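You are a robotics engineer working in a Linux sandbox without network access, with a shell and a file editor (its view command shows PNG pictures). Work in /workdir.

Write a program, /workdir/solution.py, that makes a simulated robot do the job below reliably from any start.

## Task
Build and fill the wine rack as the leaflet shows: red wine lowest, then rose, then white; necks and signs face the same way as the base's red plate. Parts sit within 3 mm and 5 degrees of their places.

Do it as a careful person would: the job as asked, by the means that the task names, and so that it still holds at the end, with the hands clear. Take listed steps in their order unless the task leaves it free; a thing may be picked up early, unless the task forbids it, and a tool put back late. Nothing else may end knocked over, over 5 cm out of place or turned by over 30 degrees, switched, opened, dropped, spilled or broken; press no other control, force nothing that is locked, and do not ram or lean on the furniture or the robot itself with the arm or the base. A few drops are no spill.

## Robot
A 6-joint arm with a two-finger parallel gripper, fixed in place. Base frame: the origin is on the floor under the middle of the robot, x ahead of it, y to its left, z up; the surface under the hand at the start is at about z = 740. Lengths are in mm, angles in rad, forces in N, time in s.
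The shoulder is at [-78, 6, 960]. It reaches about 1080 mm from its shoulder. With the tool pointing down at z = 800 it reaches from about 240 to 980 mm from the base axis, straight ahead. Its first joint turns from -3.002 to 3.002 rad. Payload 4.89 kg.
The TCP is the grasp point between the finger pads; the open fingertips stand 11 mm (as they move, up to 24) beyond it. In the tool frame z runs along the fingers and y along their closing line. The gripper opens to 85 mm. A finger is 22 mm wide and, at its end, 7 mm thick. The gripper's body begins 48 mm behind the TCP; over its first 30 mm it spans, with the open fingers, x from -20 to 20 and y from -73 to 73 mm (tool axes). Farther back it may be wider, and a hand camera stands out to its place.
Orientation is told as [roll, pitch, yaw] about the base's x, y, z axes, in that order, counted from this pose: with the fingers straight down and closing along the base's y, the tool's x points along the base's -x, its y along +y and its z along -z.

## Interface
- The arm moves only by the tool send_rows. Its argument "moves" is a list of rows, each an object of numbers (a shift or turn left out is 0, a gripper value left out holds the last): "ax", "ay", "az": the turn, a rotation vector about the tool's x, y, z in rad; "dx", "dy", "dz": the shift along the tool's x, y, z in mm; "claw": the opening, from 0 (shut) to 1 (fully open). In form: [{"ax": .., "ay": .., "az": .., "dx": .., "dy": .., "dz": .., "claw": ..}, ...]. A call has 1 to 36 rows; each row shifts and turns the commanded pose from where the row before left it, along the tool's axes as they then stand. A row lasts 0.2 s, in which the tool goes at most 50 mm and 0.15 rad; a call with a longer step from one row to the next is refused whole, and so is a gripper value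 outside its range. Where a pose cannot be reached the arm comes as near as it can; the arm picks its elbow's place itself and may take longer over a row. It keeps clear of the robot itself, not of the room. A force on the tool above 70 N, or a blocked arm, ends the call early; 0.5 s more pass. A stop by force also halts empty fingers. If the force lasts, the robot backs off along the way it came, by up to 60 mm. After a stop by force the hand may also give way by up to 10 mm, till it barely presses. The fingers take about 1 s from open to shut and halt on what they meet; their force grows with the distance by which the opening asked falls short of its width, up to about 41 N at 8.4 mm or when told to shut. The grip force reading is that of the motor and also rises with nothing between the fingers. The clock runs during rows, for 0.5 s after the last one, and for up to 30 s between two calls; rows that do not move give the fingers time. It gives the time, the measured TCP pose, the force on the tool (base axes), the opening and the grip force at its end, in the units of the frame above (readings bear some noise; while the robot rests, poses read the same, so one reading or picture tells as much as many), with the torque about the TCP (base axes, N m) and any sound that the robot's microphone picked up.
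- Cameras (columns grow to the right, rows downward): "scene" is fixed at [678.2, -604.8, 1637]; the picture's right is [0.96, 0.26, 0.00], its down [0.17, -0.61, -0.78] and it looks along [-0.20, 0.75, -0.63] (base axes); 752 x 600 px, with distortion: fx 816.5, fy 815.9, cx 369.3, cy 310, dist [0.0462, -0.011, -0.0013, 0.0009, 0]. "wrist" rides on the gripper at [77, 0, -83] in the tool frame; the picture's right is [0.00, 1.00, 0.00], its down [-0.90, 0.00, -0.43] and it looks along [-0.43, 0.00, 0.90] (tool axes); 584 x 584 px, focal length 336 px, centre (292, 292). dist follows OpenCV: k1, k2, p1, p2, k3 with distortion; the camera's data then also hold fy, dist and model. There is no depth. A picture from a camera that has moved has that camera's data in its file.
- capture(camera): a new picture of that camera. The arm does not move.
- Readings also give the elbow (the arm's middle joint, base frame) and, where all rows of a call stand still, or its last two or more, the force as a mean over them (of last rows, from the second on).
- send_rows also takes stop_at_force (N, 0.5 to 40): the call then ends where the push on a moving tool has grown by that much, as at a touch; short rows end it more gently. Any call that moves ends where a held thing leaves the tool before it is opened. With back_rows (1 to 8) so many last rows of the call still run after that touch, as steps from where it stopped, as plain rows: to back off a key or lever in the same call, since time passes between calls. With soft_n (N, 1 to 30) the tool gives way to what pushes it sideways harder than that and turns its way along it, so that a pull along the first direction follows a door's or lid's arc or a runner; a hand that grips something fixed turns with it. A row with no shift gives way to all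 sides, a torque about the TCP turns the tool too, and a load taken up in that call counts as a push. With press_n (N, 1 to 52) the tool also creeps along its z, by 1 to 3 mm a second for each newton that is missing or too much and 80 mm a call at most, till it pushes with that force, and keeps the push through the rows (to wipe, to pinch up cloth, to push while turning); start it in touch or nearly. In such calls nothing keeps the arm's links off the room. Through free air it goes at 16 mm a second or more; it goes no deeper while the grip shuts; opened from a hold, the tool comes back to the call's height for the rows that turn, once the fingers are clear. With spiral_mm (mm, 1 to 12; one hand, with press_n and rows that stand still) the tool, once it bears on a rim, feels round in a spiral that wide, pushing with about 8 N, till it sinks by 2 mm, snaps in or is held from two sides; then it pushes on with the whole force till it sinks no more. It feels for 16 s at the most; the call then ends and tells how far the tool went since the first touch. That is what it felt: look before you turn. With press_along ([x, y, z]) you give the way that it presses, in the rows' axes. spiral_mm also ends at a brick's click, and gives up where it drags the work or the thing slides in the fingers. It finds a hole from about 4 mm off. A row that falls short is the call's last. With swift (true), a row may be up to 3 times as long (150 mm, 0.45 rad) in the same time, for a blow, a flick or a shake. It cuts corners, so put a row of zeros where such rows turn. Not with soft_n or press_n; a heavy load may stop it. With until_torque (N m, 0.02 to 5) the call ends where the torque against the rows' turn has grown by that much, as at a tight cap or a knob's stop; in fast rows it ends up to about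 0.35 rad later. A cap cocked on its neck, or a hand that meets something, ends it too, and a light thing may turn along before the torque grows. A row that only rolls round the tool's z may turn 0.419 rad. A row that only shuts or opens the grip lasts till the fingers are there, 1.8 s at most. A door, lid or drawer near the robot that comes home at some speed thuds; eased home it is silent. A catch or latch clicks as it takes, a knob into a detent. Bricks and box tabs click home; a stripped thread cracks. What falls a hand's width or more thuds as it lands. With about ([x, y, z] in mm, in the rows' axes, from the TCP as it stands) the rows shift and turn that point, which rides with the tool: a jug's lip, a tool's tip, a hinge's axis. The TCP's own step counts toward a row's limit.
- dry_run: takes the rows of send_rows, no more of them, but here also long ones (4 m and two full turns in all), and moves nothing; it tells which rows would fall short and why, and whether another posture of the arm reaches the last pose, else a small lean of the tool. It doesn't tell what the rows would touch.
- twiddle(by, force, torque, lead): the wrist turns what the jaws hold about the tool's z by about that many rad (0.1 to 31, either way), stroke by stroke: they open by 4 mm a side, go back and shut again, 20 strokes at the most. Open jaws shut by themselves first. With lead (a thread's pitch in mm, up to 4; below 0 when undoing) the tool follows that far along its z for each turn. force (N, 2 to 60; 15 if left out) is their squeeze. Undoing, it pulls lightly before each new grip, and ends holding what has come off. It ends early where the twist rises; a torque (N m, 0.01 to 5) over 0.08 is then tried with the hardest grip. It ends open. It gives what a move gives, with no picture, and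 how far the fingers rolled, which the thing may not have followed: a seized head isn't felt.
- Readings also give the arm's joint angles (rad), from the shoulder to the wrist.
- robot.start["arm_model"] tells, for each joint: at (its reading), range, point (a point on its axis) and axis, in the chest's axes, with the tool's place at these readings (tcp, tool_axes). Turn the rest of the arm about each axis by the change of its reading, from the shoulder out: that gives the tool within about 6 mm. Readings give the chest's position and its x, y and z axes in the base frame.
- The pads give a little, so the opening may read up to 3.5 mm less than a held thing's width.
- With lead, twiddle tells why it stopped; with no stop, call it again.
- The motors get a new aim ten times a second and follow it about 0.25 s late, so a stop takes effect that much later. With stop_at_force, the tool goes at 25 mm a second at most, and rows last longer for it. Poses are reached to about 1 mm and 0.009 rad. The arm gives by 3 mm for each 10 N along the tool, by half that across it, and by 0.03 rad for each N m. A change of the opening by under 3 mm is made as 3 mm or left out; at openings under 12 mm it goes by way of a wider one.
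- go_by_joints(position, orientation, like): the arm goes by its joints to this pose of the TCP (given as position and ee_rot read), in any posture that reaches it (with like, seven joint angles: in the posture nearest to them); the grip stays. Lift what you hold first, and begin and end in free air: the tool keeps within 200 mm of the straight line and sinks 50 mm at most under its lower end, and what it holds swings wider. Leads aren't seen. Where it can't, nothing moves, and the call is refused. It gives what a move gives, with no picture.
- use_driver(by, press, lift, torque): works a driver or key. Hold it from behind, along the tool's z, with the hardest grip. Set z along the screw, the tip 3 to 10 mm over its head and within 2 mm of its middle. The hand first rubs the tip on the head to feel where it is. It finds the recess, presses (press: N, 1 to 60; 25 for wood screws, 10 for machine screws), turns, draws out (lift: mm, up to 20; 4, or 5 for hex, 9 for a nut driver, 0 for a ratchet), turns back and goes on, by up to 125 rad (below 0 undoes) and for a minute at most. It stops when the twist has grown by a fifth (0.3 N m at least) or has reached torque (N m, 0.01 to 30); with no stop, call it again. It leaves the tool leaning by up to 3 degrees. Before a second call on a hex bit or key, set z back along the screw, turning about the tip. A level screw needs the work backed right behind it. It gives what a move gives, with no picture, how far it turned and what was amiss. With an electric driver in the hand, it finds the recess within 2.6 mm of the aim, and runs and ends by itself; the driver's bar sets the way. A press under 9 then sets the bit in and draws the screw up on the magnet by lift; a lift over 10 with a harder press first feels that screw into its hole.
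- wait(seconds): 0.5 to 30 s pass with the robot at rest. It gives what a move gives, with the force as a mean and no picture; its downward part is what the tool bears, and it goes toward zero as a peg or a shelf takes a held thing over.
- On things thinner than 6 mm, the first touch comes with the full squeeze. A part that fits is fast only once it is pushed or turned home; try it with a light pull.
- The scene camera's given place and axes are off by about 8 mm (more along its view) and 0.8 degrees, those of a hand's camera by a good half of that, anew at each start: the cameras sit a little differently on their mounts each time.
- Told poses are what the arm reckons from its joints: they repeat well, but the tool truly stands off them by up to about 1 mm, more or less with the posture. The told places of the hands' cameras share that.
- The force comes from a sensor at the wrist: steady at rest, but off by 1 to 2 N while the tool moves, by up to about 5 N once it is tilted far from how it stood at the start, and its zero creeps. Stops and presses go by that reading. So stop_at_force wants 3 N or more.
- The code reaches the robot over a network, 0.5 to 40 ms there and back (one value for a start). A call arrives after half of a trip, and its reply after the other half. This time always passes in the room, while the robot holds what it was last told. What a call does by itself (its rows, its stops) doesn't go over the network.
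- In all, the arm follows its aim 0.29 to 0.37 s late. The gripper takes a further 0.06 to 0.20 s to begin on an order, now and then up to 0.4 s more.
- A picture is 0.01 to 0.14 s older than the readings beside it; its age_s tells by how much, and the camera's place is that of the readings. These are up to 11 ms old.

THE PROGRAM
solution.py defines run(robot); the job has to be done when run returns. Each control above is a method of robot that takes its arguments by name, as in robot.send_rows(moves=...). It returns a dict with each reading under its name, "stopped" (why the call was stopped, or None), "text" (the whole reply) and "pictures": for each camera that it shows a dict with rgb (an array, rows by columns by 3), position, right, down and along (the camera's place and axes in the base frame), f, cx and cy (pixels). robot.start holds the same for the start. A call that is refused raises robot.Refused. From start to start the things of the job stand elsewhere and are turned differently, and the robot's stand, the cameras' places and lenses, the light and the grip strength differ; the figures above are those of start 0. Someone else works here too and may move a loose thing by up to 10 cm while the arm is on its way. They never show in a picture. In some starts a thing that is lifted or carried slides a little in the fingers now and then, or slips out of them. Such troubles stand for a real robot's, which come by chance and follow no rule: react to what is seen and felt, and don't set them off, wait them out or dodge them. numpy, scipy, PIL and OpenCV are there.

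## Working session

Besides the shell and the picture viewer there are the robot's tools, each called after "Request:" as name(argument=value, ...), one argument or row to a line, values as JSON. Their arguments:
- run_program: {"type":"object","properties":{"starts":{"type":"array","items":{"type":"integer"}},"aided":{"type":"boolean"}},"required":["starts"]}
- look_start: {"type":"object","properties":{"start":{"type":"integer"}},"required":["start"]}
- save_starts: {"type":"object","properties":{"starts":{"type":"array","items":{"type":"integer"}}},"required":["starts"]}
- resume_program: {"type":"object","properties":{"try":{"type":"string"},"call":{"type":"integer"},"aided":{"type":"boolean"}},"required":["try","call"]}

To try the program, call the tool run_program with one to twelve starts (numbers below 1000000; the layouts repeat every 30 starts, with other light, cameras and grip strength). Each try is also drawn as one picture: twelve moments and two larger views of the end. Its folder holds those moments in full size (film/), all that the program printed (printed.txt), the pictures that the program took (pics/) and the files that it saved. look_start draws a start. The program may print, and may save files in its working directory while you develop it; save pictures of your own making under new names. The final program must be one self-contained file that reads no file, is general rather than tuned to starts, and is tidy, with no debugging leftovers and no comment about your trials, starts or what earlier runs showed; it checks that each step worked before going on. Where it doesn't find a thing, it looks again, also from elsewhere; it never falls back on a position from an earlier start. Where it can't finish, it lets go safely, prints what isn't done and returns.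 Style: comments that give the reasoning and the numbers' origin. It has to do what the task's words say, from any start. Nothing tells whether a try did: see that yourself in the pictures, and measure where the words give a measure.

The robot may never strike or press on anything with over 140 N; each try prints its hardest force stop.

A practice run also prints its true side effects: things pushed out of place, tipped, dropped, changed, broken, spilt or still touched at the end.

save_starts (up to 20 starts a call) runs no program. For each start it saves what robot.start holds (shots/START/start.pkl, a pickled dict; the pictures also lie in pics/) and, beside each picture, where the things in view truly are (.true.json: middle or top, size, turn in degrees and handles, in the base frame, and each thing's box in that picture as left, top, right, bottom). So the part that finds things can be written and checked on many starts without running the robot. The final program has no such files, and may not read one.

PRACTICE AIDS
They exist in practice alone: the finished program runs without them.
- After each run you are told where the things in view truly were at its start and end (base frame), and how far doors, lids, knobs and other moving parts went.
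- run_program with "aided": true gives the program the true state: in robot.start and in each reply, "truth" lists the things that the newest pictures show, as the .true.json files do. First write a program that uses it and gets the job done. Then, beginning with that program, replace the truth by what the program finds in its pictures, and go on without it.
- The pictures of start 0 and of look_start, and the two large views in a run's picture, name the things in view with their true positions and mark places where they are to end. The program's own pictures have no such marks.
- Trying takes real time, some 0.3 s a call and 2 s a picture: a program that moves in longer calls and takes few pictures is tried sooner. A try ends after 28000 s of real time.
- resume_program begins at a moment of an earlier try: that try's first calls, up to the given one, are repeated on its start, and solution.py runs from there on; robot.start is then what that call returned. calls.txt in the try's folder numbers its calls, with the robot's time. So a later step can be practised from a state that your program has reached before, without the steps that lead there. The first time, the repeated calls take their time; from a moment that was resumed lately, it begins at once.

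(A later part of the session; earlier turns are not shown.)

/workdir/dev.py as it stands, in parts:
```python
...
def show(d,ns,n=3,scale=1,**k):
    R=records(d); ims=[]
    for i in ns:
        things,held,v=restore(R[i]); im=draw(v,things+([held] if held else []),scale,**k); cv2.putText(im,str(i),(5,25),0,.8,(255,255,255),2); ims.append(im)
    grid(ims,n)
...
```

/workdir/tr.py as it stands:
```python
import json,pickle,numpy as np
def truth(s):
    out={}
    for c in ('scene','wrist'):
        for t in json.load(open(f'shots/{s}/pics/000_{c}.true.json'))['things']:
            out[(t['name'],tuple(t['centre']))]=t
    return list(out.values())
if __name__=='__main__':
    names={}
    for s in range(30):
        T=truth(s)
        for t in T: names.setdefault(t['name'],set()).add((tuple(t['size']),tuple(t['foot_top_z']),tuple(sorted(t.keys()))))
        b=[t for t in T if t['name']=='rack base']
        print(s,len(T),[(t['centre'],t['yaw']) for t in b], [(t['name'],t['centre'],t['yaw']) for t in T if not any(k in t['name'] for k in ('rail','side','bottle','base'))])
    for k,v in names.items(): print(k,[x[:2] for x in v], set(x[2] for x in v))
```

```bash
cd /workdir && cat src/85_plan.py
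```

```text
# ---------------------------------------------------------------- the leaflet

LEVEL_PITCH, RAIL_Z, BOARD_Z, BOTTLE_Z = 78.0, 24.0, 48.0, 72.0  # from the notches' and cradles' depths
BOTTLE_FOOT_Y = 102.0  # measured in the leaflet's drawing from above


def leaflet_steps(base):
    """The kinds of part in their order, each with its place in the base's axes (front is -y).

    Of two like parts the farther goes first, so that the hand need not reach over the other.
    """
    far = 1.0 if base.pose[:3, 0] @ (base.middle - HUB) > 0 else -1.0
    steps = []
    for level, wine in enumerate(WINES):
        z = level * LEVEL_PITCH
        steps += [("oak rail", level_frame(0, RAIL_Y, z + RAIL_Z, 0)),
                  ("dark rail", level_frame(0, -RAIL_Y, z + RAIL_Z, 0))]
        steps += [(wine, frame((side * CRADLE_X, BOTTLE_FOOT_Y, z + BOTTLE_Z), turn(EX * np.pi / 2)))
                  for side in (far, -far)]
        steps += [("side board", level_frame(side * BOARD_X, 0, z + BOARD_Z, np.pi / 2)) for side in (far, -far)]
    top = len(WINES) * LEVEL_PITCH + RAIL_Z
    return steps + [("black sign", level_frame(0, RAIL_Y, top, 0)), ("red sign", level_frame(0, -RAIL_Y, top, 0))]


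# ---------------------------------------------------------------- grasps

BACK = 85.0  # the empty hand comes in from this far along its fingers
LEAVE = 45.0  # and draws back this far after letting go
HOVER = 34.0  # a part is measured this high over its place; the deepest joint overlaps by 20 mm
# `pose` is the tool's in the part's axes as the hand comes in, `held` once the pads have squared the part.
Grasp = collections.namedtuple("Grasp", "cost pose held opening width")


def pinch(cost, centre, axes, opening, width, roll=0.0):
    """A grasp with the pads' working middle, 12 mm beyond the TCP, at this point."""
    rolled = turn(EX * roll) @ axes
    return Grasp(cost, frame(centre - 12 * rolled[:, 2], rolled), frame(centre - 12 * axes[:, 2], axes), opening, width)


def turned(grasp, by):
    return grasp._replace(pose=by @ grasp.pose, held=by @ grasp.held)


def top_grasps(thing):
    """Across a bar's thickness, from above, with the camera toward -x: it sees about 95 mm along the bar."""
    if "sign" in thing.kind:  # a sign has no notch on top, so its end must show
        places = [(-30, 0), (-48, 1), (-66, 3)]
    elif thing.kind == "side board":
        places = [(0, 0), (-25, 1), (12, 1)]
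    else:  # a rail is full height only between its cradles and beside its notches
        places = [(0, 0), (-70, 4)]
    # Beyond the reach of the upright hand it leans over the bar, which then tips into the pads.
    styles = [(10, 29, 0, 0), (4, 23, 0, 2.5)] + [
        (7, (THICK + 24 * np.sin(roll)) / np.cos(roll) + 9, side * roll, 4 + 10 * roll)
        for roll in np.radians([12, 22, 32, 40]) for side in (-1, 1)]
    for (x, extra), lean, (deep, opening, roll, odd) in itertools.product(
            places, np.radians([0, 15, -15, 30, -30, 45, -45]), styles):
        if roll == 0 or abs(lean) < 0.3:
            yield pinch(extra + odd + 4 * abs(lean), np.array([x, 0, thing.high[2] - deep]),
                        turn(EY * lean) @ DOWN, opening, THICK, roll)


def under_grasps(thing):
    """For a bar that has landed upside down."""
    return [turned(grasp, upside_down(thing)) for grasp in top_grasps(thing)]


def side_grasps(thing):
    """Across the height of a bar that lies on its side, where both of its edges are straight.

    The fingertips' lowest corner stays 3 mm short of the far face, or more where the bar leans.
    """
    places = {"side board": (25, 72)}.get(thing.kind, (35, 66, 108) if "sign" in thing.kind else (72, 108))
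    height, sideways = thing.high[2], np.array([EX, EZ, -EY]).T
    for x, lean, spin, (reach, spare, odd) in itertools.product(
            (0, *places, *np.negative(places)), np.radians([0, 22, -22, 45, -45]), (0, np.pi),
            ((5, 13, 0), (5, 7, 1.5), (1, 8, 2.5), (-2, 7, 4))):
        axes = turn(EZ * lean) @ sideways @ turn(EZ * spin)
        tip = (reach - 11 * abs(np.sin(lean))) / np.cos(lean)
        centre = np.array([x, 0, height / 2]) + (tip + 12 - fingertip(height)) * axes[:, 2]
        if abs(lean) < 0.5 or reach > 0:
            yield pinch(abs(x) / 30 + odd, centre, axes, height + spare, height)


def body_grasps(_):
    """Across a bottle's body near its centre of weight, at an angle to its axis.

    The steeper the angle, the higher the grasp must be for the palm to pass the shoulder.
    The camera is on the side where the bottle slants away from it.
    """
    for (angle, z, cost), (opening, odd) in itertools.product(
            [(90, 80, 0), (76, 84, 0.2), (62, 88, 0.4), (53, 96, 1.2), (45, 100, 2), (104, 76, 0.5), (118, 72, 1)],
            [(74, 0), (60, 3)]):
        for spin in [0] * (angle <= 90) + [np.pi] * (angle >= 90):
            axes = turn(-EY * np.radians(angle)) @ DOWN @ turn(EZ * spin)
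            yield pinch(cost + odd, z * EZ + 9 * axes[:, 2], axes, opening, 2 * BOTTLE_R)


def cap_grasps(_):
    """Only to move a standing bottle, whose weight then hangs below the pads.

    The arm reaches farthest with the hand about 65 degrees off the vertical, and with the fingertips.
    """
    for angle, short in itertools.product(np.radians([0, 15, 30, 45, 60, 70]), (0, 6)):
        axes = turn(-EY * angle) @ DOWN
        yield pinch(3 * angle + short / 3, 166 * EZ - short * axes[:, 2], axes, 50, 2 * CAP_R)


def cleat_grasps(_):
    """On a cleat of the base, with the fingertips 3 mm over its plate."""
    for y, lean, yaw in itertools.product((0, 25, -25), np.radians([0, 20, -20]), (np.pi / 2, -np.pi / 2)):
        yield pinch(abs(y) / 25 + 4 * abs(lean), np.array([BOARD_X, y, PLATE + 15 + 10 * abs(lean)]),
                    turn(EZ * yaw) @ turn(EY * lean) @ DOWN, 30, THICK)


@functools.lru_cache(maxsize=None)
def grasps(kind, *families):
    """These families' grasps, or those that can set a part in the rack; the best first."""
    thing, found = Thing(kind, np.eye(4)), []
    for family in families or [body_grasps if thing.is_bottle else top_grasps]:
        for grasp in family(thing):
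            points, gaps = hand_points(round(grasp.width))
            if thing.distance(apply(grasp.held, points[gaps > PAD_GAP])).min() > 0:  # only the pads may touch
                found += [grasp, turned(grasp, HALF_TURN)] if "sign" in kind else [grasp]
    return sorted(found, key=lambda grasp: grasp.cost)


def alike(thing):
    """The turns about its own z that leave a part as it was."""
    if thing.is_bottle:
        return [frame(axes=turn(EZ * angle)) for angle in np.radians(np.arange(0, 360, 12))]
    return [np.eye(4)] if "sign" in thing.kind else [np.eye(4), HALF_TURN]


# A way to rest on the table: the moves that the rack is then still away, the part's
# own direction that points up, the grasps that bring it there and those that lead on.
Rest = collections.namedtuple("Rest", "moves up grasps onward")


def rests(kind):
    """A fallen bar can't be set upright in one go, as a finger would be under it. With the hand
    slanted along it, it is stood on its end; there a slanted grasp across its thickness is free."""
    final = grasps(kind)
    handy = [grasp for grasp in final if grasp.cost < 2.5]
    if kind in WINES:
        return [Rest(1, -EX, final, handy), Rest(2, EZ, grasps(kind, cap_grasps), handy + grasps(kind, cap_grasps))]

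    def slanted(options):
        return [grasp for grasp in options if abs(grasp.held[0, 2]) > 0.6 and grasp.cost < 4.5]

    side, under = grasps(kind, side_grasps), grasps(kind, under_grasps)
    signs = (1, -1) if "sign" in kind else (1,)
    return ([Rest(1, EZ, final, handy)]
            + [Rest(2, sign * EX, grasps(kind, side_grasps, under_grasps), slanted(final)) for sign in signs]
            + [Rest(3, sign * EY, side, slanted(side)) for sign in signs] + [Rest(3, -EZ, under, slanted(under))])


def backed(tool, by):
    return shifted(tool, -by * tool[:3, 2])


def release_opening(width):
    return width + 11


# ---------------------------------------------------------------- choosing the next move

# A stretch of a move: its cost, the loose things in its way, and the room that it needs.
Leg = collections.namedtuple("Leg", "cost blockers sweep")
NO_LEG = Leg(np.inf, [], None)
# A part's move to a goal pose; `place` is set if that is in the rack.
Move = collections.namedtuple("Move", "cost part grasp goal place legs", defaults=(None,) * 4 + ((),))
NO_MOVE = Move(np.inf)
DETOUR = 9.0  # the cost of an extra move, on the scale on which a 15 degree lean costs 1


def cheapest(moves):
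    return min([NO_MOVE, *moves], key=lambda move: move.cost)


class Track:
    """The room that a thing needs as it is slid over the table, with some to spare."""

    def __init__(self, thing, by, spare):
        shares = np.linspace(0, 1, int(norm(by) / 20) + 2)[1:]
        self.points = np.vstack([apply(thing.pose, load_points(thing.kind)) + share * by for share in shares])
        self.spare = spare

    def to(self, thing):
        return thing.distance(self.points).min() - self.spare


class Planner(Scout):
    """Chooses what to move next, by which grasp, and where to."""

    def __init__(self, robot):
        super().__init__(robot)
        self.shunned = []  # tool poses that were tried and failed
        self.in_reach = {}  # parts that the full rack leaves within reach, with the pose checked

    @property
    def leaflet(self):
        return [t for t in self.things if t.kind == "leaflet"]

    @property
    def fixed(self):
        return self.rack + self.leaflet

    @property
    def loose(self):
        fixed = self.fixed
        return [t for t in self.things if t not in fixed]

    def steps_left(self):
        return [(kind, place) for kind, place in leaflet_steps(self.base)
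                if not any(np.allclose(place[:3, 3], taken[:3, 3]) for taken in self.built.values())]

    def leg(self, tool, back, opening, part, fixed, loose, margin=0.0):
        """The cost of coming to a tool pose along the fingers and leaving it upward, or the reverse."""
        if tool[2, 2] > 0.02 or any(np.all(np.less(gap(tool, other), (6, 0.1))) for other in self.shunned):
            return NO_LEG
        along = straight(tool, -back * tool[:3, 2])
        up = along and straight(tool, HOVER * EZ)
        if not up:
            return NO_LEG
        path = along + up[1:]
        sweep = Sweep(path, opening)
        room = sweep.to_room(self.table) if sweep.lowest.min() > self.table.z else -1.0
        for thing in fixed:
            room = room if room < margin or thing is part else min(room, sweep.to(thing))
        if room < margin:
            return NO_LEG
        rooms = {thing: sweep.to(thing) for thing in loose if thing is not part}
        blockers = [thing for thing in rooms if rooms[thing] < 0]
        room = min([room] + [r for r in rooms.values() if r >= 0])
        tight = max(0, 9 - room) / 3 + max(0, self.table.z + 4 - sweep.lowest.min()) / 4
        return Leg(tight + max(map(strain, path)) + DETOUR * len(blockers), blockers, sweep)

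    def best_put(self, part, goal, held, width, fixed, loose):
        """The best leg to set a part at the goal, and the turn of the part that it takes."""
        best = (NO_LEG, None)
        for spin in alike(part):
            tool = goal @ spin @ held
            uneven = 4 * abs(tool[2, 1])  # a level grip lets go evenly
            if uneven < best[0].cost:
                leg = self.leg(tool, LEAVE, release_opening(width), part, fixed, loose)
                if leg.cost + uneven < best[0].cost:
                    best = (leg._replace(cost=leg.cost + uneven), spin)
        return best

    def best_pick(self, part, grasp, fixed, loose, margin=0.0):
        """The best leg to take a part by a grasp, and that grasp as turned for it."""
        best = (NO_LEG, None)
        for spin in alike(part):
            tool = part.pose @ spin @ grasp.pose
            uneven = 4 * abs(tool[2, 1]) * part.is_bottle
            if uneven < best[0].cost:
                leg = self.leg(tool, BACK, grasp.opening, part, fixed, loose, margin)
                if leg.cost + uneven < best[0].cost:
                    best = (leg._replace(cost=leg.cost + uneven), turned(grasp, spin))
        return best

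    def best_move(self, parts, goal, options, picks=None):
        """The cheapest move of one of the parts to the goal; `picks` keeps results for further goals."""
        best, fixed, loose, picks = NO_MOVE, self.fixed, self.loose, {} if picks is None else picks
        points = apply(goal, load_points(parts[0].kind))
        there = [t for t in loose if t.distance(points).min() < 3]
        hindering = {part: over(part, loose) + [t for t in there if t is not part]
                     for part in parts if not over(part, fixed)}
        for (k, grasp), part in itertools.product(enumerate(options), hindering):
            # What the rack would shut off is used up first.
            bias = grasp.cost + (2.0 if part in self.in_reach else 0.0) + DETOUR * len(hindering[part])
            if bias >= best.cost:
                continue
            if (k, part) not in picks:
                picks[k, part] = self.best_pick(part, grasp, fixed, loose)
            pick, chosen = picks[k, part]
            if bias + pick.cost < best.cost:
                put, _ = self.best_put(part, goal, grasp.held, grasp.width, fixed, loose)
                if bias + pick.cost + put.cost < best.cost:
                    legs = pick._replace(blockers=hindering[part] + pick.blockers), put
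                    best = Move(bias + pick.cost + put.cost, part, chosen, goal, None, legs)
        return best

    def can_take(self, part, options, obstacles, margin):
        """Whether a part can be taken by one of these grasps with so much room to spare."""
        spins = alike(part)[::2 if part.is_bottle and part.upright else 1]
        return not over(part, obstacles) and any(
            self.leg(part.pose @ spin @ grasp.pose, BACK, grasp.opening, part, obstacles, [], margin).cost < 4
            for grasp in options for spin in spins)

    def fixed_after(self, steps):
        return self.fixed + [Thing(kind, self.base.pose @ place) for kind, place in steps]

    def free_spots(self, part, up):
        """Poses on the table for a part with this side up, the roomiest and handiest first."""
        low, cell = self.table.hull.min(0), 10.0
        grid = np.dstack(np.meshgrid(*map(np.arange, low, self.table.hull.max(0), (cell, cell)), indexing="ij"))
        points = np.dstack([grid, np.full(grid.shape[:2], self.table.z + 15)])
        inside = np.array([self.table.inside(p) for p in grid.reshape(-1, 2)]).reshape(grid.shape[:2])
        # Keep well off the edge, over which a thing could roll or topple, and off the growing rack.
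        clear = np.min([inside - (10 if up[2] else 60)] + [t.distance(points) - (45 if t is self.base else 0)
                                                           for t in self.things if t is not part], 0)
        yaws = [0.0] if part.is_bottle and up[2] else np.radians(np.arange(0, 360, 30))
        centres = grid[::3, ::3].reshape(-1, 2)
        reach = norm(centres - HUB[:2])
        scored = []
        for yaw in yaws:
            pose = level_frame(0, 0, self.table.z, yaw) @ part.resting(up)
            cells = np.round((centres[:, None] + apply(pose, load_points(part.kind))[:, :2] - low) / cell).astype(int)
            room = clear[tuple(np.clip(cells, 0, np.array(clear.shape) - 1).transpose(2, 0, 1))].min(1)
            score = np.minimum(room, 90) - 0.15 * np.abs(reach - 620)
            score[(room < 24) | (reach < 380) | (reach > 900)] = -np.inf
            for _ in range(12 if len(yaws) > 1 else 40):
                k = score.argmax()
                if score[k] > -np.inf:
                    scored.append((score[k], shifted(pose, [*centres[k], 0])))
                    score[norm(centres - centres[k]) < 65] = -np.inf
        return [pose for _, pose in sorted(scored, key=lambda item: -item[0])]

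    def move_aside(self, part, rest, good):
        """A move of the part to a rest on a free spot of which `good` approves."""
        best, picks, tried = NO_MOVE, {}, 0
        if part.is_bottle and rest.up[2] and not part.upright:  # it would swing round in a grip on its cap
            return NO_MOVE
        for count, spot in enumerate(self.free_spots(part, rest.up)):
            move = self.best_move([part], spot, rest.grasps, picks)
            if all(pick.cost == np.inf for pick, _ in picks.values()):
                break
            if move.cost < best.cost - 1 and good(Thing(part.kind, spot)):
                best = move
            tried += best.cost < np.inf
            if tried > 12 or (tried > 5 and not best.legs[1].blockers) or count > 80:
                break
        return best

    def stow(self, part, steps, sweeps=()):
        """A move of the part to where it is out of these sweeps' way and stays within reach.

        It stands upright there if it can; a bar is not left on its end.
        """
        full = self.fixed_after(steps)
        ways = rests(part.kind)[::-1] if part.is_bottle else [rest for rest in rests(part.kind) if not rest.up[0]]
        for rest in ways:
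            move = self.move_aside(part, rest, lambda thing: all(sweep.to(thing) > 10 for sweep in sweeps)
                                   and self.can_take(thing, rest.onward, full, 10))
            if move.cost < np.inf:
                return move
        return NO_MOVE

    def detour(self, parts, goal, best):
        """A move on the table after which a part allows a grasp that its place needs, if that beats `best`."""
        fixed, loose, kind = self.fixed, self.loose, parts[0].kind
        finals = [(grasp.cost + self.best_put(parts[0], goal, grasp.held, grasp.width, fixed, [])[0].cost, grasp)
                  for grasp in grasps(kind)]
        least = min(cost for cost, _ in finals)
        handy = [grasp for cost, grasp in finals if cost < least + 3]
        for rest, part in itertools.product(rests(kind), parts):
            others = fixed + [t for t in loose if t is not part]
            onward = handy if rest.moves == 1 else grasps(kind) if part.is_bottle else rest.onward
            if least + rest.moves * DETOUR < best.cost:
                move = self.move_aside(part, rest, lambda thing: self.can_take(thing, onward, others, 3))
                best = cheapest([best, move._replace(cost=move.cost + least + rest.moves * DETOUR)])
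        return best

    def base_move(self, steps):
        """The shortest drag of the base that brings all its places within reach, if they are not."""
        base, loose, leaflet = self.base, self.loose, self.leaflet
        upper = [(Thing(kind, np.eye(4)), place) for kind, place in steps[-8:] if kind not in WINES]

        def serves(pose):
            return all(any(grasp.cost + self.best_put(part, pose @ place, grasp.held, THICK, leaflet, [])[0].cost < 5
                           for grasp in grasps(part.kind) if grasp.cost < 4) for part, place in upper[::-1])

        best = NO_MOVE
        for angle in [] if serves(base.pose) else bearing(base.middle) + np.radians([0, 20, -20, 40, -40, 60, -60]):
            way = -np.array([np.cos(angle), np.sin(angle), 0])
            far = next((d for d in range(25, 351, 25) if serves(shifted(base.pose, d * way))), None)
            if far is None or min(map(self.table.inside, base.corners() + far * way)) < 20:
                continue
            track, goal = Track(base, far * way, 10), shifted(base.pose, far * way)
            if any(track.to(t) < 0 for t in leaflet):
                continue
            slide = Leg(far / 50, [t for t in loose if track.to(t) < 0], track)
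            for grasp in grasps("base", cleat_grasps):
                bias = slide.cost + DETOUR * len(slide.blockers) + grasp.cost
                if bias < best.cost:
                    pick, chosen = self.best_pick(base, grasp, leaflet, loose)
                    put = self.leg(goal @ chosen.held, LEAVE, grasp.opening, base, leaflet, loose) if chosen else NO_LEG
                    best = cheapest([best, Move(bias + pick.cost + put.cost, base, chosen, goal, None, (pick, put, slide))])
        return best

    def endangered(self, steps):
        """The later parts that the next step would put out of reach."""
        for part in self.loose:
            if part in self.in_reach and gap(self.in_reach[part], part.pose)[0] < 5:
                continue
            self.in_reach.pop(part, None)
            options = [grasp for rest in rests(part.kind) for grasp in rest.grasps if rest.up[0] or rest.up[2] > 0]
            if part.is_bottle and not part.upright:
                options = grasps(part.kind)
            last = max([k for k, step in enumerate(steps) if step[0] == part.kind], default=0)
            if self.can_take(part, options, self.fixed_after(steps[:last]), 5):
                self.in_reach[part] = part.pose
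            elif (part.kind != steps[0][0] and not self.can_take(part, options, self.fixed_after(steps[:1]), 5)
                  and self.can_take(part, options, self.fixed, 0)):
                yield part

    def step_move(self, kind, place):
        """The move that does a step, or the first of several that lead there."""
        goal, parts = self.base.pose @ place, [t for t in self.loose if t.kind == kind]
        parts = [t for t in parts if over(self.base, [t]) or t.middle[2] > self.table.z + 125] or parts
        faced = [t for t in parts if t.faced]
        move = self.best_move(faced, goal, grasps(kind))._replace(place=place) if faced else NO_MOVE
        return self.detour(parts, goal, move) if move.cost > DETOUR + 2 else move

    def next_move(self, steps):
        """The next move toward the first of these steps, which may be one that only clears the way."""
        move = NO_MOVE if self.built else self.base_move(steps)
        for part in list(self.endangered(steps)):
            move = move if move.cost < np.inf or part.moves > 3 else self.stow(part, steps)
        move = move if move.cost < np.inf else self.step_move(*steps[0])
        sweeps = []
        for _ in range(4):
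            blockers = [thing for leg in move.legs for thing in leg.blockers]
            if not blockers:
                return move
            sweeps += [leg.sweep for leg in move.legs]
            move = self.stow(blockers[0], steps, sweeps)
        return NO_MOVE

    def passable(self, move):
        """Whether the arm has ways to the part and, with it, to the goal; shuns the end to which it has none."""
        part, grasp = move.part, move.grasp
        pick = part.pose @ grasp.pose
        if not self.space.route(self.arm.pose, backed(pick, BACK), grasp.opening):
            self.shunned.append(pick)
            return False
        if part is self.base:
            return True
        put = move.goal @ self.best_put(part, move.goal, grasp.held, grasp.width, self.fixed, self.loose)[1] @ grasp.held
        space, load = Space(self.table, [t for t in self.things if t is not part]), (part, inverse(grasp.held))
        if space.route(shifted(pick, HOVER * EZ), shifted(put, HOVER * EZ), grasp.width, load):
            return True
        self.shunned.append(put if space.exits(shifted(pick, HOVER * EZ), grasp.width, load, 0.0) else pick)
        return False

    def choose(self, steps):
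        """The next move for which the arm has a way. Only if there is none may the hand pass the table's edge."""
        for self.table.leeway in (0.0, 30.0, 70.0):
            for _ in range(12):
                if any(t.kind == steps[0][0] for t in self.loose):
                    move = self.next_move(steps)
                else:  # it may be hidden under another
                    move = cheapest(self.stow(t, steps) for t in self.loose if not t.level)
                if move.cost == np.inf:
                    break
                if self.passable(move):
                    return move
        return NO_MOVE
```

```bash
cd /workdir && cat src/90_job.py wrap.py ed.py lg.sh dev.py mkres.py
```

```text
# ---------------------------------------------------------------- doing the job

IN_HAND = np.array([3, 0.7, 2, 0.004, 0.04, 0.004])  # a part can slide and turn along the pads, hardly across
PATIENCE = 24  # moves and setbacks allowed for one step of the leaflet
TOUCH, PUSH = 8.0, 20.0  # N: to find the seat, and to get a part down a chamfer on which it sticks


class GiveUp(Exception):
    """The job cannot be finished."""


class Builder(Planner):
    """Carries out the planner's moves and checks each stage."""

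    def __init__(self, robot):
        super().__init__(robot)
        self.move = None  # the move in hand
        self.puts = 0  # how often the held part was tried at its goal

    def holds(self):
        return -4.5 < self.arm.opening - self.move.grasp.width < 2  # the pads give by up to 3.5 mm

    def view_from_above(self, thing, near=None):
        height = max(self.table.z + 380 - thing.middle[2], 260)
        return self.view_of(thing.middle, 70 * unit((HUB - thing.middle) * [1, 1, 0]) + height * EZ, near)

    def pick(self):
        """Looks from above, then from close by, feels its way in and grips the part."""
        part, grasp = self.move.part, self.move.grasp
        views = self.view_from_above(part, joints_for(backed(part.pose @ grasp.pose, BACK)))
        if views:
            self.confirm(part, views)
            self.inspect(views)
        if not self.travel(backed(part.pose @ grasp.pose, BACK), grasp.opening):
            self.shunned.append(part.pose @ grasp.pose)
            raise Setback(f"there is no way to the {part.kind}")
        self.confirm(part, views + [self.look()])
        tool = part.pose @ grasp.pose
        self.arm.line(backed(tool, BACK - 25))
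        met = self.arm.feel(tool)
        if not met:
            self.arm.grip(0)
        print("   gripped", met, self.arm.opening, self.arm.reading["grasp_force"], self.arm.force, np.round(gap(tool, self.arm.pose), 3))  #DEV
        if met or not self.holds():
            self.arm.grip(grasp.opening)
            self.arm.line(backed(tool, BACK), pace=0.3)
            self.shunned.append(tool)
            raise Setback(f"the grip on the {part.kind} failed", part.middle)
        return tool

    def lift(self, tool):
        """Takes up the gripped part. What the hand missed `tool` by stays in the grip, except across the pads."""
        miss = inverse(self.arm.pose) @ tool
        miss = frame(miss[:3, 3] * [1, 0, 1], turn(turn_of(miss[:3, :3]) * EY))
        self.things.remove(self.move.part)
        self.move.part.moves += 1
        self.load, self.puts = (self.move.part, miss @ inverse(self.move.grasp.held)), 0
        self.arm.line(shifted(self.arm.pose, HOVER * EZ), pace=0.2)

    def measure_grip(self, view):
        """Fits the held part in a picture; if it has slid far, it is sought first."""
        part, axes = self.load[0], view.tool[:3, :3]
        expected, fits = Thing(part.kind, part.pose), []
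        for ranges in ({}, {0: 14, 2: 12, 4: 0.12}, {0: 24, 2: 18, 4: 0.3}):
            part.pose = expected.pose
            if ranges:
                snap([part], [view], [], ranges, axes)
            refine([[part]], [view], [], IN_HAND, axes, widths=(4, 2.5, 1.5, 1))
            fits.append((support(part, [view], [])[0] - 0.05 * len(fits), part.pose))
            if fits[-1][0] > needed_support(part) + 0.25:
                break
        share, part.pose = max(fits, key=lambda fit: fit[0])
        print("   in hand", [round(f[0], 2) for f in fits], np.round(axes.T @ (part.middle - expected.middle), 2), np.round(axes.T @ turn_of(part.pose[:3, :3] @ expected.pose[:3, :3].T), 3))  #DEV
        if not self.holds() or share < needed_support(part) - 0.1:
            raise Setback(f"the {part.kind} is not in the fingers as it was")
        self.load = (part, inverse(view.tool) @ part.pose)

    def sight(self):
        """One picture measures both the held part and the rack, so the arm's and the camera's errors cancel."""
        view = self.look()
        self.measure_grip(view)
        if self.move.place is not None and self.support(self.rack, [view])[1] > 40:
            self.confirm(self.base, [view])
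        return view

    def put(self):
        """Sets the held part down at the move's goal, which for a place in the rack follows the base."""
        part, place, width = self.load[0], self.move.place, self.move.grasp.width
        self.puts += 1

        def goal():
            return self.move.goal if place is None else self.base.pose @ place

        def tool(height):
            return shifted(goal() @ spin @ inverse(self.load[1]), height * EZ)

        leg, spin = self.best_put(part, goal(), inverse(self.load[1]), width, self.fixed, self.loose)
        if spin is None or leg.blockers:
            raise Setback(f"there is no room to set the {part.kind} down")
        for way in self.space.exits(tool(HOVER), width, self.load, BOTTLE_LENGTH)[:1]:
            if self.travel(arm_points(way[-1])[0]):
                self.inspect([self.sight()])
        if not self.travel(tool(HOVER)):
            self.shunned.append(tool(0))
            raise Setback(f"there is no way to set the {part.kind} down")
        for _ in range(3):
            self.sight()
            print("   off", np.round(tool(HOVER)[:3, 3] - self.arm.pose[:3, 3], 2), round(gap(tool(HOVER), self.arm.pose)[1], 4))  #DEV
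            self.arm.line(tool(26), pace=0.2)
            self.arm.feel(tool(-4), 2.0, TOUCH)
            print("   down", np.round(self.arm.pose[:3, 3] - tool(0)[:3, 3], 2), self.arm.force)  #DEV
            if place is not None and not part.is_bottle and self.arm.pose[2, 3] > tool(2.5)[2, 3]:
                self.arm.feel(tool(-8), 2.0, PUSH)
                print("   pushed", np.round(self.arm.pose[:3, 3] - tool(0)[:3, 3], 2), self.arm.force)  #DEV
            if self.arm.pose[2, 3] < tool(3.2)[2, 3]:
                break
            self.arm.line(tool(HOVER), pace=0.2)
        else:
            raise Setback(f"the {part.kind} does not go home", goal()[:3, 3])
        part.pose, part.level = goal() @ spin, place is None
        if place is not None:
            self.built[part] = place
        self.let_go()
        views = self.view_of(part.middle, 260 * EZ) if place is not None else self.view_from_above(part)
        self.confirm(part if place is None else self.base, views or [self.look()])
        if place is not None:
            self.audit(views or [self.look()], part)

    def let_go(self):
        self.arm.grip(release_opening(self.move.grasp.width))
        self.things.append(self.load[0])
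        self.load = None
        self.arm.line(backed(self.arm.pose, LEAVE), pace=0.3)

    def put_back(self):
        """Lowers the held part by feel onto a free spot, or else where it is; returns the place."""
        part, width = self.load[0], self.move.grasp.width
        ups = [rest.up for rest in sorted(rests(part.kind), key=lambda rest: abs(rest.up[0]))]  # on end last
        for spot in (spot for up in ups for spot in self.free_spots(part, up)[:40]):
            leg, spin = self.best_put(part, spot, inverse(self.load[1]), width, self.fixed, self.loose)
            if spin is not None and not leg.blockers:
                if self.travel(shifted(spot @ spin @ inverse(self.load[1]), 70 * EZ)):
                    break
        while not self.arm.feel(shifted(self.arm.pose, -100 * EZ)) and self.arm.pose[2, 3] > self.table.z + 30:
            pass
        part.pose, part.level = self.arm.pose @ self.load[1], False
        square(part, self.table)
        self.let_go()
        return part.middle

    def drag(self):
        """Slides the base over the table by its cleat."""
        self.arm.line(shifted(self.arm.pose, self.move.goal[:3, 3] - self.base.pose[:3, 3]), pace=0.15)
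        self.base.pose = self.move.goal
        self.arm.grip(self.move.grasp.opening)
        self.arm.line(backed(self.arm.pose, LEAVE), pace=0.3)
        self.confirm(self.base, self.view_from_above(self.base) or [self.look()])

    def advance(self):
        """Makes one move toward the leaflet's next step."""
        if self.base is None:
            self.take_stock()
        if self.base is None:
            raise GiveUp("the base was not found")
        self.ensure_faced(self.base)
        steps = self.steps_left()
        kind = steps[0][0]
        if not any(t.kind == kind for t in self.loose):
            self.take_stock()
        for thing in [t for t in self.loose if t.kind == kind and abs(t.pose[2, 1]) < 0.3]:
            self.ensure_faced(thing)
        self.move = self.choose(steps)
        if self.move.cost == np.inf:
            raise GiveUp(f"no {kind} can be brought to its place")
        print(" ==", len(self.built), self.move.part.kind, self.move.place is not None, "t", round(self.arm.reading["clock"]), "cost", round(self.move.cost, 2), round(self.move.grasp.cost, 2), self.move.goal[2, :3].round())  #DEV
        tool = self.pick()
        if self.move.part is self.base:
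            self.drag()
        else:
            self.lift(tool)
            self.put()

    def recover(self, setback):
        """Finds out what is in the hand and what has changed on the table."""
        place = setback.place
        if self.load:
            self.arm.grip(0)
            if self.arm.opening < 8:  # half of the thinnest part
                print(f"The {self.load[0].kind} has slipped out.")
                place, self.load = self.arm.pose[:3, 3], None
                self.arm.robot.wait(seconds=3)  # for it to stop rolling
        elif self.arm.reading["grasp_force"] > 10 and self.arm.opening > 8:  # stopped while dragging the base
            self.arm.grip(release_opening(self.arm.opening))
        if place is not None:
            self.search(place)

    def build(self):
        setback, most, tries = None, -1, 0
        while not self.base or self.steps_left() or setback:
            most, tries = (len(self.built), 0) if len(self.built) > most else (most, tries + 1)
            if tries > PATIENCE:
                raise GiveUp("too many tries have failed")
            try:
                if setback:
                    self.recover(setback)
                elif not self.load:
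                    self.advance()
                elif self.puts < 2 and self.holds():
                    self.put()
                else:
                    self.search(self.put_back())
                setback = None
            except Setback as new:
                print(f"Setback: {new}.")
                print("   at", len(self.built), self.arm.pose[:3, 3].round(), self.arm.opening)  #DEV
                setback = new

    def withdraw(self):
        """Puts down what is held, and takes the hand up into free air."""
        if self.load:
            self.put_back()
        for way in self.space.exits(self.arm.pose, self.arm.opening, None, UNSEEN)[:1]:
            self.travel(arm_points(way[-1])[0])


def run(robot):
    builder = Builder(robot)
    try:
        builder.build()
        print("The rack is built and filled.")
    except (GiveUp, robot.Refused) as reason:
        left = [kind for kind, _ in builder.steps_left()] if builder.base else ["everything"]
        print(f"Stopped, as {reason}. Not done: {', '.join(left)}.")
    try:
        builder.withdraw()
    except Setback as setback:
        print(f"The hand may not be clear: {setback}.")


# ---- DEV wrapper
import pickle as _pk, time as _tm, traceback as _tb
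np.set_printoptions(precision=3, suppress=True, linewidth=200, legacy="1.25")
_run, _print, _B = run, print, Builder
_log, _cur = open("log.txt", "w"), {}
def print(*a, **k):
    _print(*a, file=_log); _log.flush()
    if not str(a[0]).startswith(" "): _print(*a)
class Builder(_B):
    def __init__(self, robot):
        super().__init__(robot); _cur["b"] = self
def _state():
    b = _cur.get("b")
    if b is None: return None
    return dict(things=[(t.kind, t.pose.copy(), b.built.get(t), t.faced) for t in b.things], load=b.load and (b.load[0].kind, b.load[1].copy()),
                lens=(b.lens.offset.copy(), b.lens.doubt), hull=b.table.hull, tone=b.table.tone,
                level=[t.level for t in b.things], move=b.move and b.move.grasp and (b.move.goal, b.move.place, tuple(b.move.grasp)))
class _R:
    def __init__(self, r): self.r, self.start, self.Refused, self.n, self.f = r, r.start, r.Refused, 0, open("rec.pkl", "wb"); self.last = r.start
    def __getattr__(self, name):
        def call(**k):
            st = _state(); out = getattr(self.r, name)(**k); self.n += 1
            rec = dict(n=self.n, name=name, state=st)
            if name == "capture":
                p = dict(out["pictures"][k["camera"]]); p["rgb"] = cv2.imencode(".png", np.ascontiguousarray(p["rgb"]))[1]
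                rec.update(picture=p, opening=self.last["gripper_width"]); _print("  #", self.n, file=_log)
            else:
                self.last = out; rec.update(args=k, reading={a: b for a, b in out.items() if a != "pictures"})
                if out["stopped"]: _print("  #", self.n, "stopped:", out["stopped"], file=_log)
            _pk.dump(rec, self.f); self.f.flush()
            return out
        return call
def run(robot):
    t0 = _tm.time()
    try: _run(_R(robot))
    except Exception: print("CRASH " + _tb.format_exc()[-700:])
    print("real s", round(_tm.time() - t0), "cpu", round(_tm.process_time()))
def sub(f,a,b,n=1):
    f='/workdir/src/'+[x for x in __import__('os').listdir('/workdir/src') if x.startswith(f)][0]
    s=open(f).read(); assert s.count(a)>=1,(f,a); assert n==0 or s.count(a)==n,(f,a,s.count(a)); open(f,'w').write(s.replace(a,b))
def cut(f,a,b,new):
    f='/workdir/src/'+[x for x in __import__('os').listdir('/workdir/src') if x.startswith(f)][0]
    s=open(f).read(); i=s.index(a); j=s.index(b,i) if b else len(s); open(f,'w').write(s[:i]+new+s[j:])
#!/bin/sh
# condensed log: lg.sh dir [pattern]
grep -v '^  # [0-9]*$' $1/log.txt | grep -v 'the force on the tool changed' | grep -E "${2:-.}" | cut -c1-190
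import pickle,glob,time,sys
exec(''.join(open(f).read() for f in sorted(glob.glob('/workdir/src/*.py'))))
np.set_printoptions(precision=3,suppress=True,linewidth=200,legacy="1.25")
from tr import truth
NAMES={'rack base':'base','dark neck rail':'dark rail','oak bottle rail':'oak rail','pale side board':'side board','red wine quarter bottle':'red wine','rose wine quarter bottle':'rose wine','white wine quarter bottle':'white wine','price sign':'red sign'}
def true_things(s):
    return [Thing(NAMES[t['name']],level_frame(*t['centre'][:2],740,np.radians(t['yaw']))) for t in truth(s%30)]
def survey_views(d):
    lens=Lens(); return lens,[View(c,r['gripper_width'],lens) for c,r in pickle.load(open(d+'/shots.pkl','rb'))]
def draw(v,things,scale=2,others=None,mask=True,gain=1.3):
    im=cv2.resize(np.clip(v.rgb[:,:,::-1]*gain,0,255).astype('u1'),None,fx=scale,fy=scale,interpolation=cv2.INTER_CUBIC)
    for t in things:
        P,D=t.outline(v.eye,3/v.f)
        if not len(P): continue
        ok=v.sees(P,[o for o in (others or things) if o is not t],0)&~t.hides(v.eye,P+unit(v.eye-P)*1.5,-.3)
        for p in (v.pixels(P[ok])+.5)*scale-.5: cv2.circle(im,(int(p[0]*16),int(p[1]*16)),10,(255,255,0),-1,cv2.LINE_AA,4)
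    if mask:
        cs,_=cv2.findContours(cv2.resize(v.free,None,fx=scale,fy=scale,interpolation=cv2.INTER_NEAREST),cv2.RETR_LIST,cv2.CHAIN_APPROX_NONE); cv2.drawContours(im,cs,-1,(0,0,255),1)
    return im
def grid(ims,n,name='v/a.png'):
    ims=ims+[ims[0]*0]*(-len(ims)%n)
    cv2.imwrite(name,np.vstack([np.hstack(ims[i:i+n]) for i in range(0,len(ims),n)]))
def records(d):
    f=open(d+'/rec.pkl','rb'); out={}
    while True:
        try: r=pickle.load(f)
        except EOFError: return out
        out[r['n']]=r
def restore(r):
    """things, load thing, view for a capture record"""
    st=r['state']; lens=Lens(); lens.offset,lens.doubt=st['lens']
    p=dict(r['picture']); p['rgb']=cv2.imdecode(p['rgb'],1); v=View(p,r['opening'],lens)
    things=[Thing(k,P) for k,P,b,f in st['things']]
    held=st['load'] and Thing(st['load'][0],v.tool@st['load'][1])
    return things,held,v
def show(d,ns,n=3,scale=1,**k):
    R=records(d); ims=[]
    for i in ns:
        things,held,v=restore(R[i]); im=draw(v,things+([held] if held else []),scale,**k); cv2.putText(im,str(i),(5,25),0,.8,(255,255,255),2); ims.append(im)
    grid(ims,n)
def survey_of(d,first=True):
    """views of the first survey, table"""
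    R=records(d); caps=[n for n in R if R[n]['name']=='capture']; lens=Lens(); vs=[]
    for n in caps:
        if R[n]['state']['things']: st=R[n]['state']; break
        p=dict(R[n]['picture']); p['rgb']=cv2.imdecode(p['rgb'],1); vs.append(View(p,R[n]['opening'],lens))
    lens.offset,lens.doubt=st['lens']; T=Table(740.)
    for v in vs: v.mask_hand(); T.learn(v)
    return T,vs,[Thing(k,P) for k,P,b,f in st['things']]
import sys,pickle,base64,zlib,glob,os
from dev import records
d,n=sys.argv[1],int(sys.argv[2]); R=records(d); st=(R.get(n+1) or R[n])['state']
assert R[n]['name']!='capture'
blob=base64.b64encode(zlib.compress(pickle.dumps(st))).decode()
tail=f'''
import base64 as _b64, zlib as _z
_ST=_pk.loads(_z.decompress(_b64.b64decode("{blob}")))
_N0={n}
_B1=Builder
class Builder(_B1):
    def __init__(self, robot):
        robot.start=dict(robot.start); real=View.__init__; learn=Table.learn
        robot.start["pictures"]={{"wrist":None}}; View.__init__=lambda *a:None; Table.learn=lambda *a:None
        super().__init__(robot); View.__init__=real; Table.learn=learn; robot.n=_N0
        self.lens.offset,self.lens.doubt=_ST["lens"]; self.table.outline(_ST["hull"]); self.table.tone=_ST["tone"]
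        self.table.samples=[np.tile(_ST["tone"],(20000,1))]
        for k,P,b,f in _ST["things"]:
            t=Thing(k,P); t.faced=f; self.things.append(t)
            if b is not None: self.built[t]=b
        if _ST["load"]: self.load=(Thing(_ST["load"][0],self.arm.pose@_ST["load"][1]),_ST["load"][1])
        for t,l in zip(self.things,_ST.get("level",[])): t.level=l
        if _ST.get("move") and self.load: g,p,gr=_ST["move"]; self.move=Move(0,self.load[0],Grasp(*gr),g,p)
        self.resumed=True
    def advance(self):
        if self.resumed:
            self.resumed=False
            if "_first" in globals(): return _first(self)
            raise Setback("resumed",self.arm.pose[:3,3])
        super().advance()
    def put(self):
        if self.resumed: self.resumed=False
        super().put()
    def holds(self):
        if self.resumed and self.arm.opening<8 or self.move is None: raise Setback("resumed",self.arm.pose[:3,3])
        return super().holds()
    def recover(self,s):
        self.resumed=False; super().recover(s)
'''
src=''.join(open(f).read() for f in sorted(glob.glob('src/*.py')))+open('wrap.py').read()+tail+''.join(open(f).read() for f in sys.argv[3:])
open('solution.py','w').write(src); compile(src,'solution.py','exec')
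```

```bash
cd /workdir && ls runs | tail -8; grep -n "==" runs/018_start3/log.txt | head -40; awk '/ == 8 /,/ == 9 /' runs/018_start3/log.txt | cut -c1-200 | head -90
```

```text
016_start5
016_start6
016_start9
017_start8
018_start114
018_start3
018_start8
018_start96
22: == 0 oak rail True t 49 cost 2.0 0.0 [0. 0. 1.]
41: == 1 dark rail True t 108 cost 2.0 0.0 [-0. -0.  1.]
62: == 2 red wine True t 145 cost 2.81 0 [-0.  1.  0.]
81: == 3 red wine True t 191 cost 4.22 0.4 [-0.  1.  0.]
102: == 3 red wine True t 201 cost 4.29 0.4 [-0.  1.  0.]
123: == 3 red wine True t 208 cost 4.28 0.4 [-0.  1.  0.]
144: == 3 red wine True t 214 cost 4.29 0.4 [-0.  1.  0.]
165: == 3 red wine True t 221 cost 4.31 0.4 [-0.  1.  0.]
186: == 3 red wine True t 228 cost 4.35 0.4 [-0.  1.  0.]
207: == 3 red wine True t 234 cost 3.9 0.4 [-0.  1.  0.]
228: == 4 side board True t 274 cost 2.0 0.0 [-0.  0.  1.]
250: == 5 side board True t 311 cost 2.0 0.0 [-0.  0.  1.]
275: == 6 oak rail True t 348 cost 2.9 0.0 [-0. -0.  1.]
294: == 7 dark rail True t 387 cost 2.0 0.0 [-0. -0.  1.]
314: == 8 rose wine True t 425 cost 3.62 1.2 [-0.  1.  0.]
333: == 9 rose wine True t 466 cost 4.44 1.2 [-0.  1.  0.]
361: == 9 rose wine True t 513 cost 3.56 0 [-0.  1.  0.]
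382: == 10 side board True t 543 cost 2.02 0.0 [-0.  0.  1.]
405: == 11 side board True t 586 cost 3.0 1.0 [-0.  0.  1.]
430: == 12 oak rail True t 635 cost 4.65 0.0 [-0. -0.  1.]
449: == 13 dark rail True t 671 cost 2.0 0.0 [-0. -0.  1.]
470: == 14 white wine True t 706 cost 2.82 0.4 [-0.  1.  0.]
489: == 15 white wine True t 748 cost 4.26 0.4 [-0.  1.  0.]
510: == 16 side board True t 791 cost 4.1 0.0 [-0.  0.  1.]
533: == 17 side board True t 827 cost 2.0 0.0 [-0.  0.  1.]
558: == 18 black sign True t 864 cost 2.0 0.0 [-0. -0.  1.]
576: == 19 red sign True t 903 cost 3.05 1.05 [-0. -0.  1.]
 == 8 rose wine True t 425 cost 3.62 1.2 [-0.  1.  0.]
  # 201
   locate rose wine 1 0.89 86.0 [0.784 0.003]
  # 203
   locate rose wine 1 0.77 208.0 [0.458 0.002]
   gripped None 51.5 36.7 [ 0.  -1.1 -1.6] [0.951 0.005]
  # 210
   in hand [0.92] [-1.    0.04 -3.84] [ 0.    -0.011 -0.001]
   locate base 9 0.85 228.0 [0.647 0.004]
  # 212
   in hand [0.49, 0.87] [-2.12  0.14 -0.39] [-0.    -0.018  0.   ]
   locate base 9 0.79 346.0 [0.188 0.001]
   off [-1.7   0.96  1.38] 0.019
  # 214 stopped: stopped in row 15: the force on the tool changed by as much as was asked; the commanded pose now lies on the row's line, as far along as the tool got
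   down [ 1.4  -0.26  1.62] [ 0.1 -0.6 -2.1]
  # 218
   locate base 10 0.82 911.0 [0.483 0.003]
   locate rose wine 1 0.8 149.0 [1.132 0.   ]
   sits rose wine True [0.14 1.12 0.  ] [-0.  0. -0.]
 == 9 rose wine True t 466 cost 4.44 1.2 [-0.  1.  0.]
```

```bash
cd /workdir && awk '/ == 9 /,/ == 10 /' runs/018_start3/log.txt | cut -c1-200 | head -70; cat > q.py <<'E'
from dev import *
show('runs/018_start3',[210,212,218,222],n=2,scale=1.5)
E
python q.py 2>&1 | tail -3; ls runs/018_start3
```

```text
 == 9 rose wine True t 466 cost 4.44 1.2 [-0.  1.  0.]
  # 220
   locate rose wine 1 0.88 80.0 [0.518 0.021]
  # 222
   locate rose wine 1 0.78 259.0 [0.362 0.029]
   gripped None 51.3 37.5 [-1.3 -0.1 -1.9] [1.05  0.001]
  # 228
   in hand [0.95] [-0.99  0.57 -2.3 ] [-0.    -0.002  0.   ]
   locate base 10 0.8 218.0 [0.075 0.003]
  # 230
   in hand [0.42, 0.85] [-5.01  0.09 -9.21] [-0.    -0.103  0.   ]
   locate base 10 0.86 358.0 [0.343 0.   ]
   off [-6.94  7.11 -3.81] 0.099
  # 232 stopped: stopped in row 15: the force on the tool changed by as much as was asked; the commanded pose now lies on the row's line, as far along as the tool got
   down [-0.16 -0.51  4.41] [-0.5 -0.6 -3.5]
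  # 234
   in hand [0.82] [-1.06 -0.02  0.68] [-0.    0.01  0.  ]
   locate base 10 0.86 298.0 [0.162 0.002]
   off [ 0.11 -0.46  1.29] 0.0175
  # 236 stopped: stopped in row 16: the force on the tool changed by as much as was asked; the commanded pose now lies on the row's line, as far along as the tool got
   down [ 0.29 -0.04  2.41] [-0.4 -0.2 -3.7]
  # 240
   locate base 11 0.78 846.0 [0.761 0.002]
   locate rose wine 1 0.47 149.0 [3.093 0.001]
   sits rose wine True [0.32 3.09 0.  ] [-0.    -0.     0.001]
The rose wine does not sit well.
   locate rose wine 1 0.94 138.0 [1.502 0.002]
   still rose wine True [0.09 1.5  0.  ] [ 0.    -0.     0.002]
 == 9 rose wine True t 513 cost 3.56 0 [-0.  1.  0.]
  # 242
   locate rose wine 1 0.56 145.0 [3.308 0.006]
  # 244
   locate rose wine 1 0.58 322.0 [1.267 0.006]
   gripped None 51.5 37.4 [0.  0.7 2. ] [0.368 0.003]
  # 250
   in hand [0.95] [-0.05  0.53  1.04] [0.    0.003 0.001]
   locate base 10 0.85 299.0 [0.517 0.   ]
  # 252
   in hand [0.96] [ 0.25 -0.14 -0.48] [ 0.    -0.004 -0.001]
   locate base 10 0.79 415.0 [0.227 0.002]
   off [-0.28 -0.11  0.22] 0.011
  # 254 stopped: stopped in row 16: the force on the tool changed by as much as was asked; the commanded pose now lies on the row's line, as far along as the tool got
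   down [0.38 0.21 1.68] [ 0.2  0.1 -2.7]
  # 258
   locate base 11 0.79 854.0 [0.656 0.002]
   locate rose wine 1 0.5 149.0 [0.426 0.001]
   sits rose wine True [ 0.22 -0.31 -0.  ] [-0.     0.    -0.001]
   locate rose wine 1 0.93 139.0 [1.299 0.003]
   still rose wine True [0.04 1.28 0.  ] [ 0.    -0.     0.003]
 == 10 side board True t 543 cost 2.02 0.0 [-0.  0.  1.]
calls.txt
film
film.png
log.txt
pics
printed.txt
rec.pkl
solution.py
```

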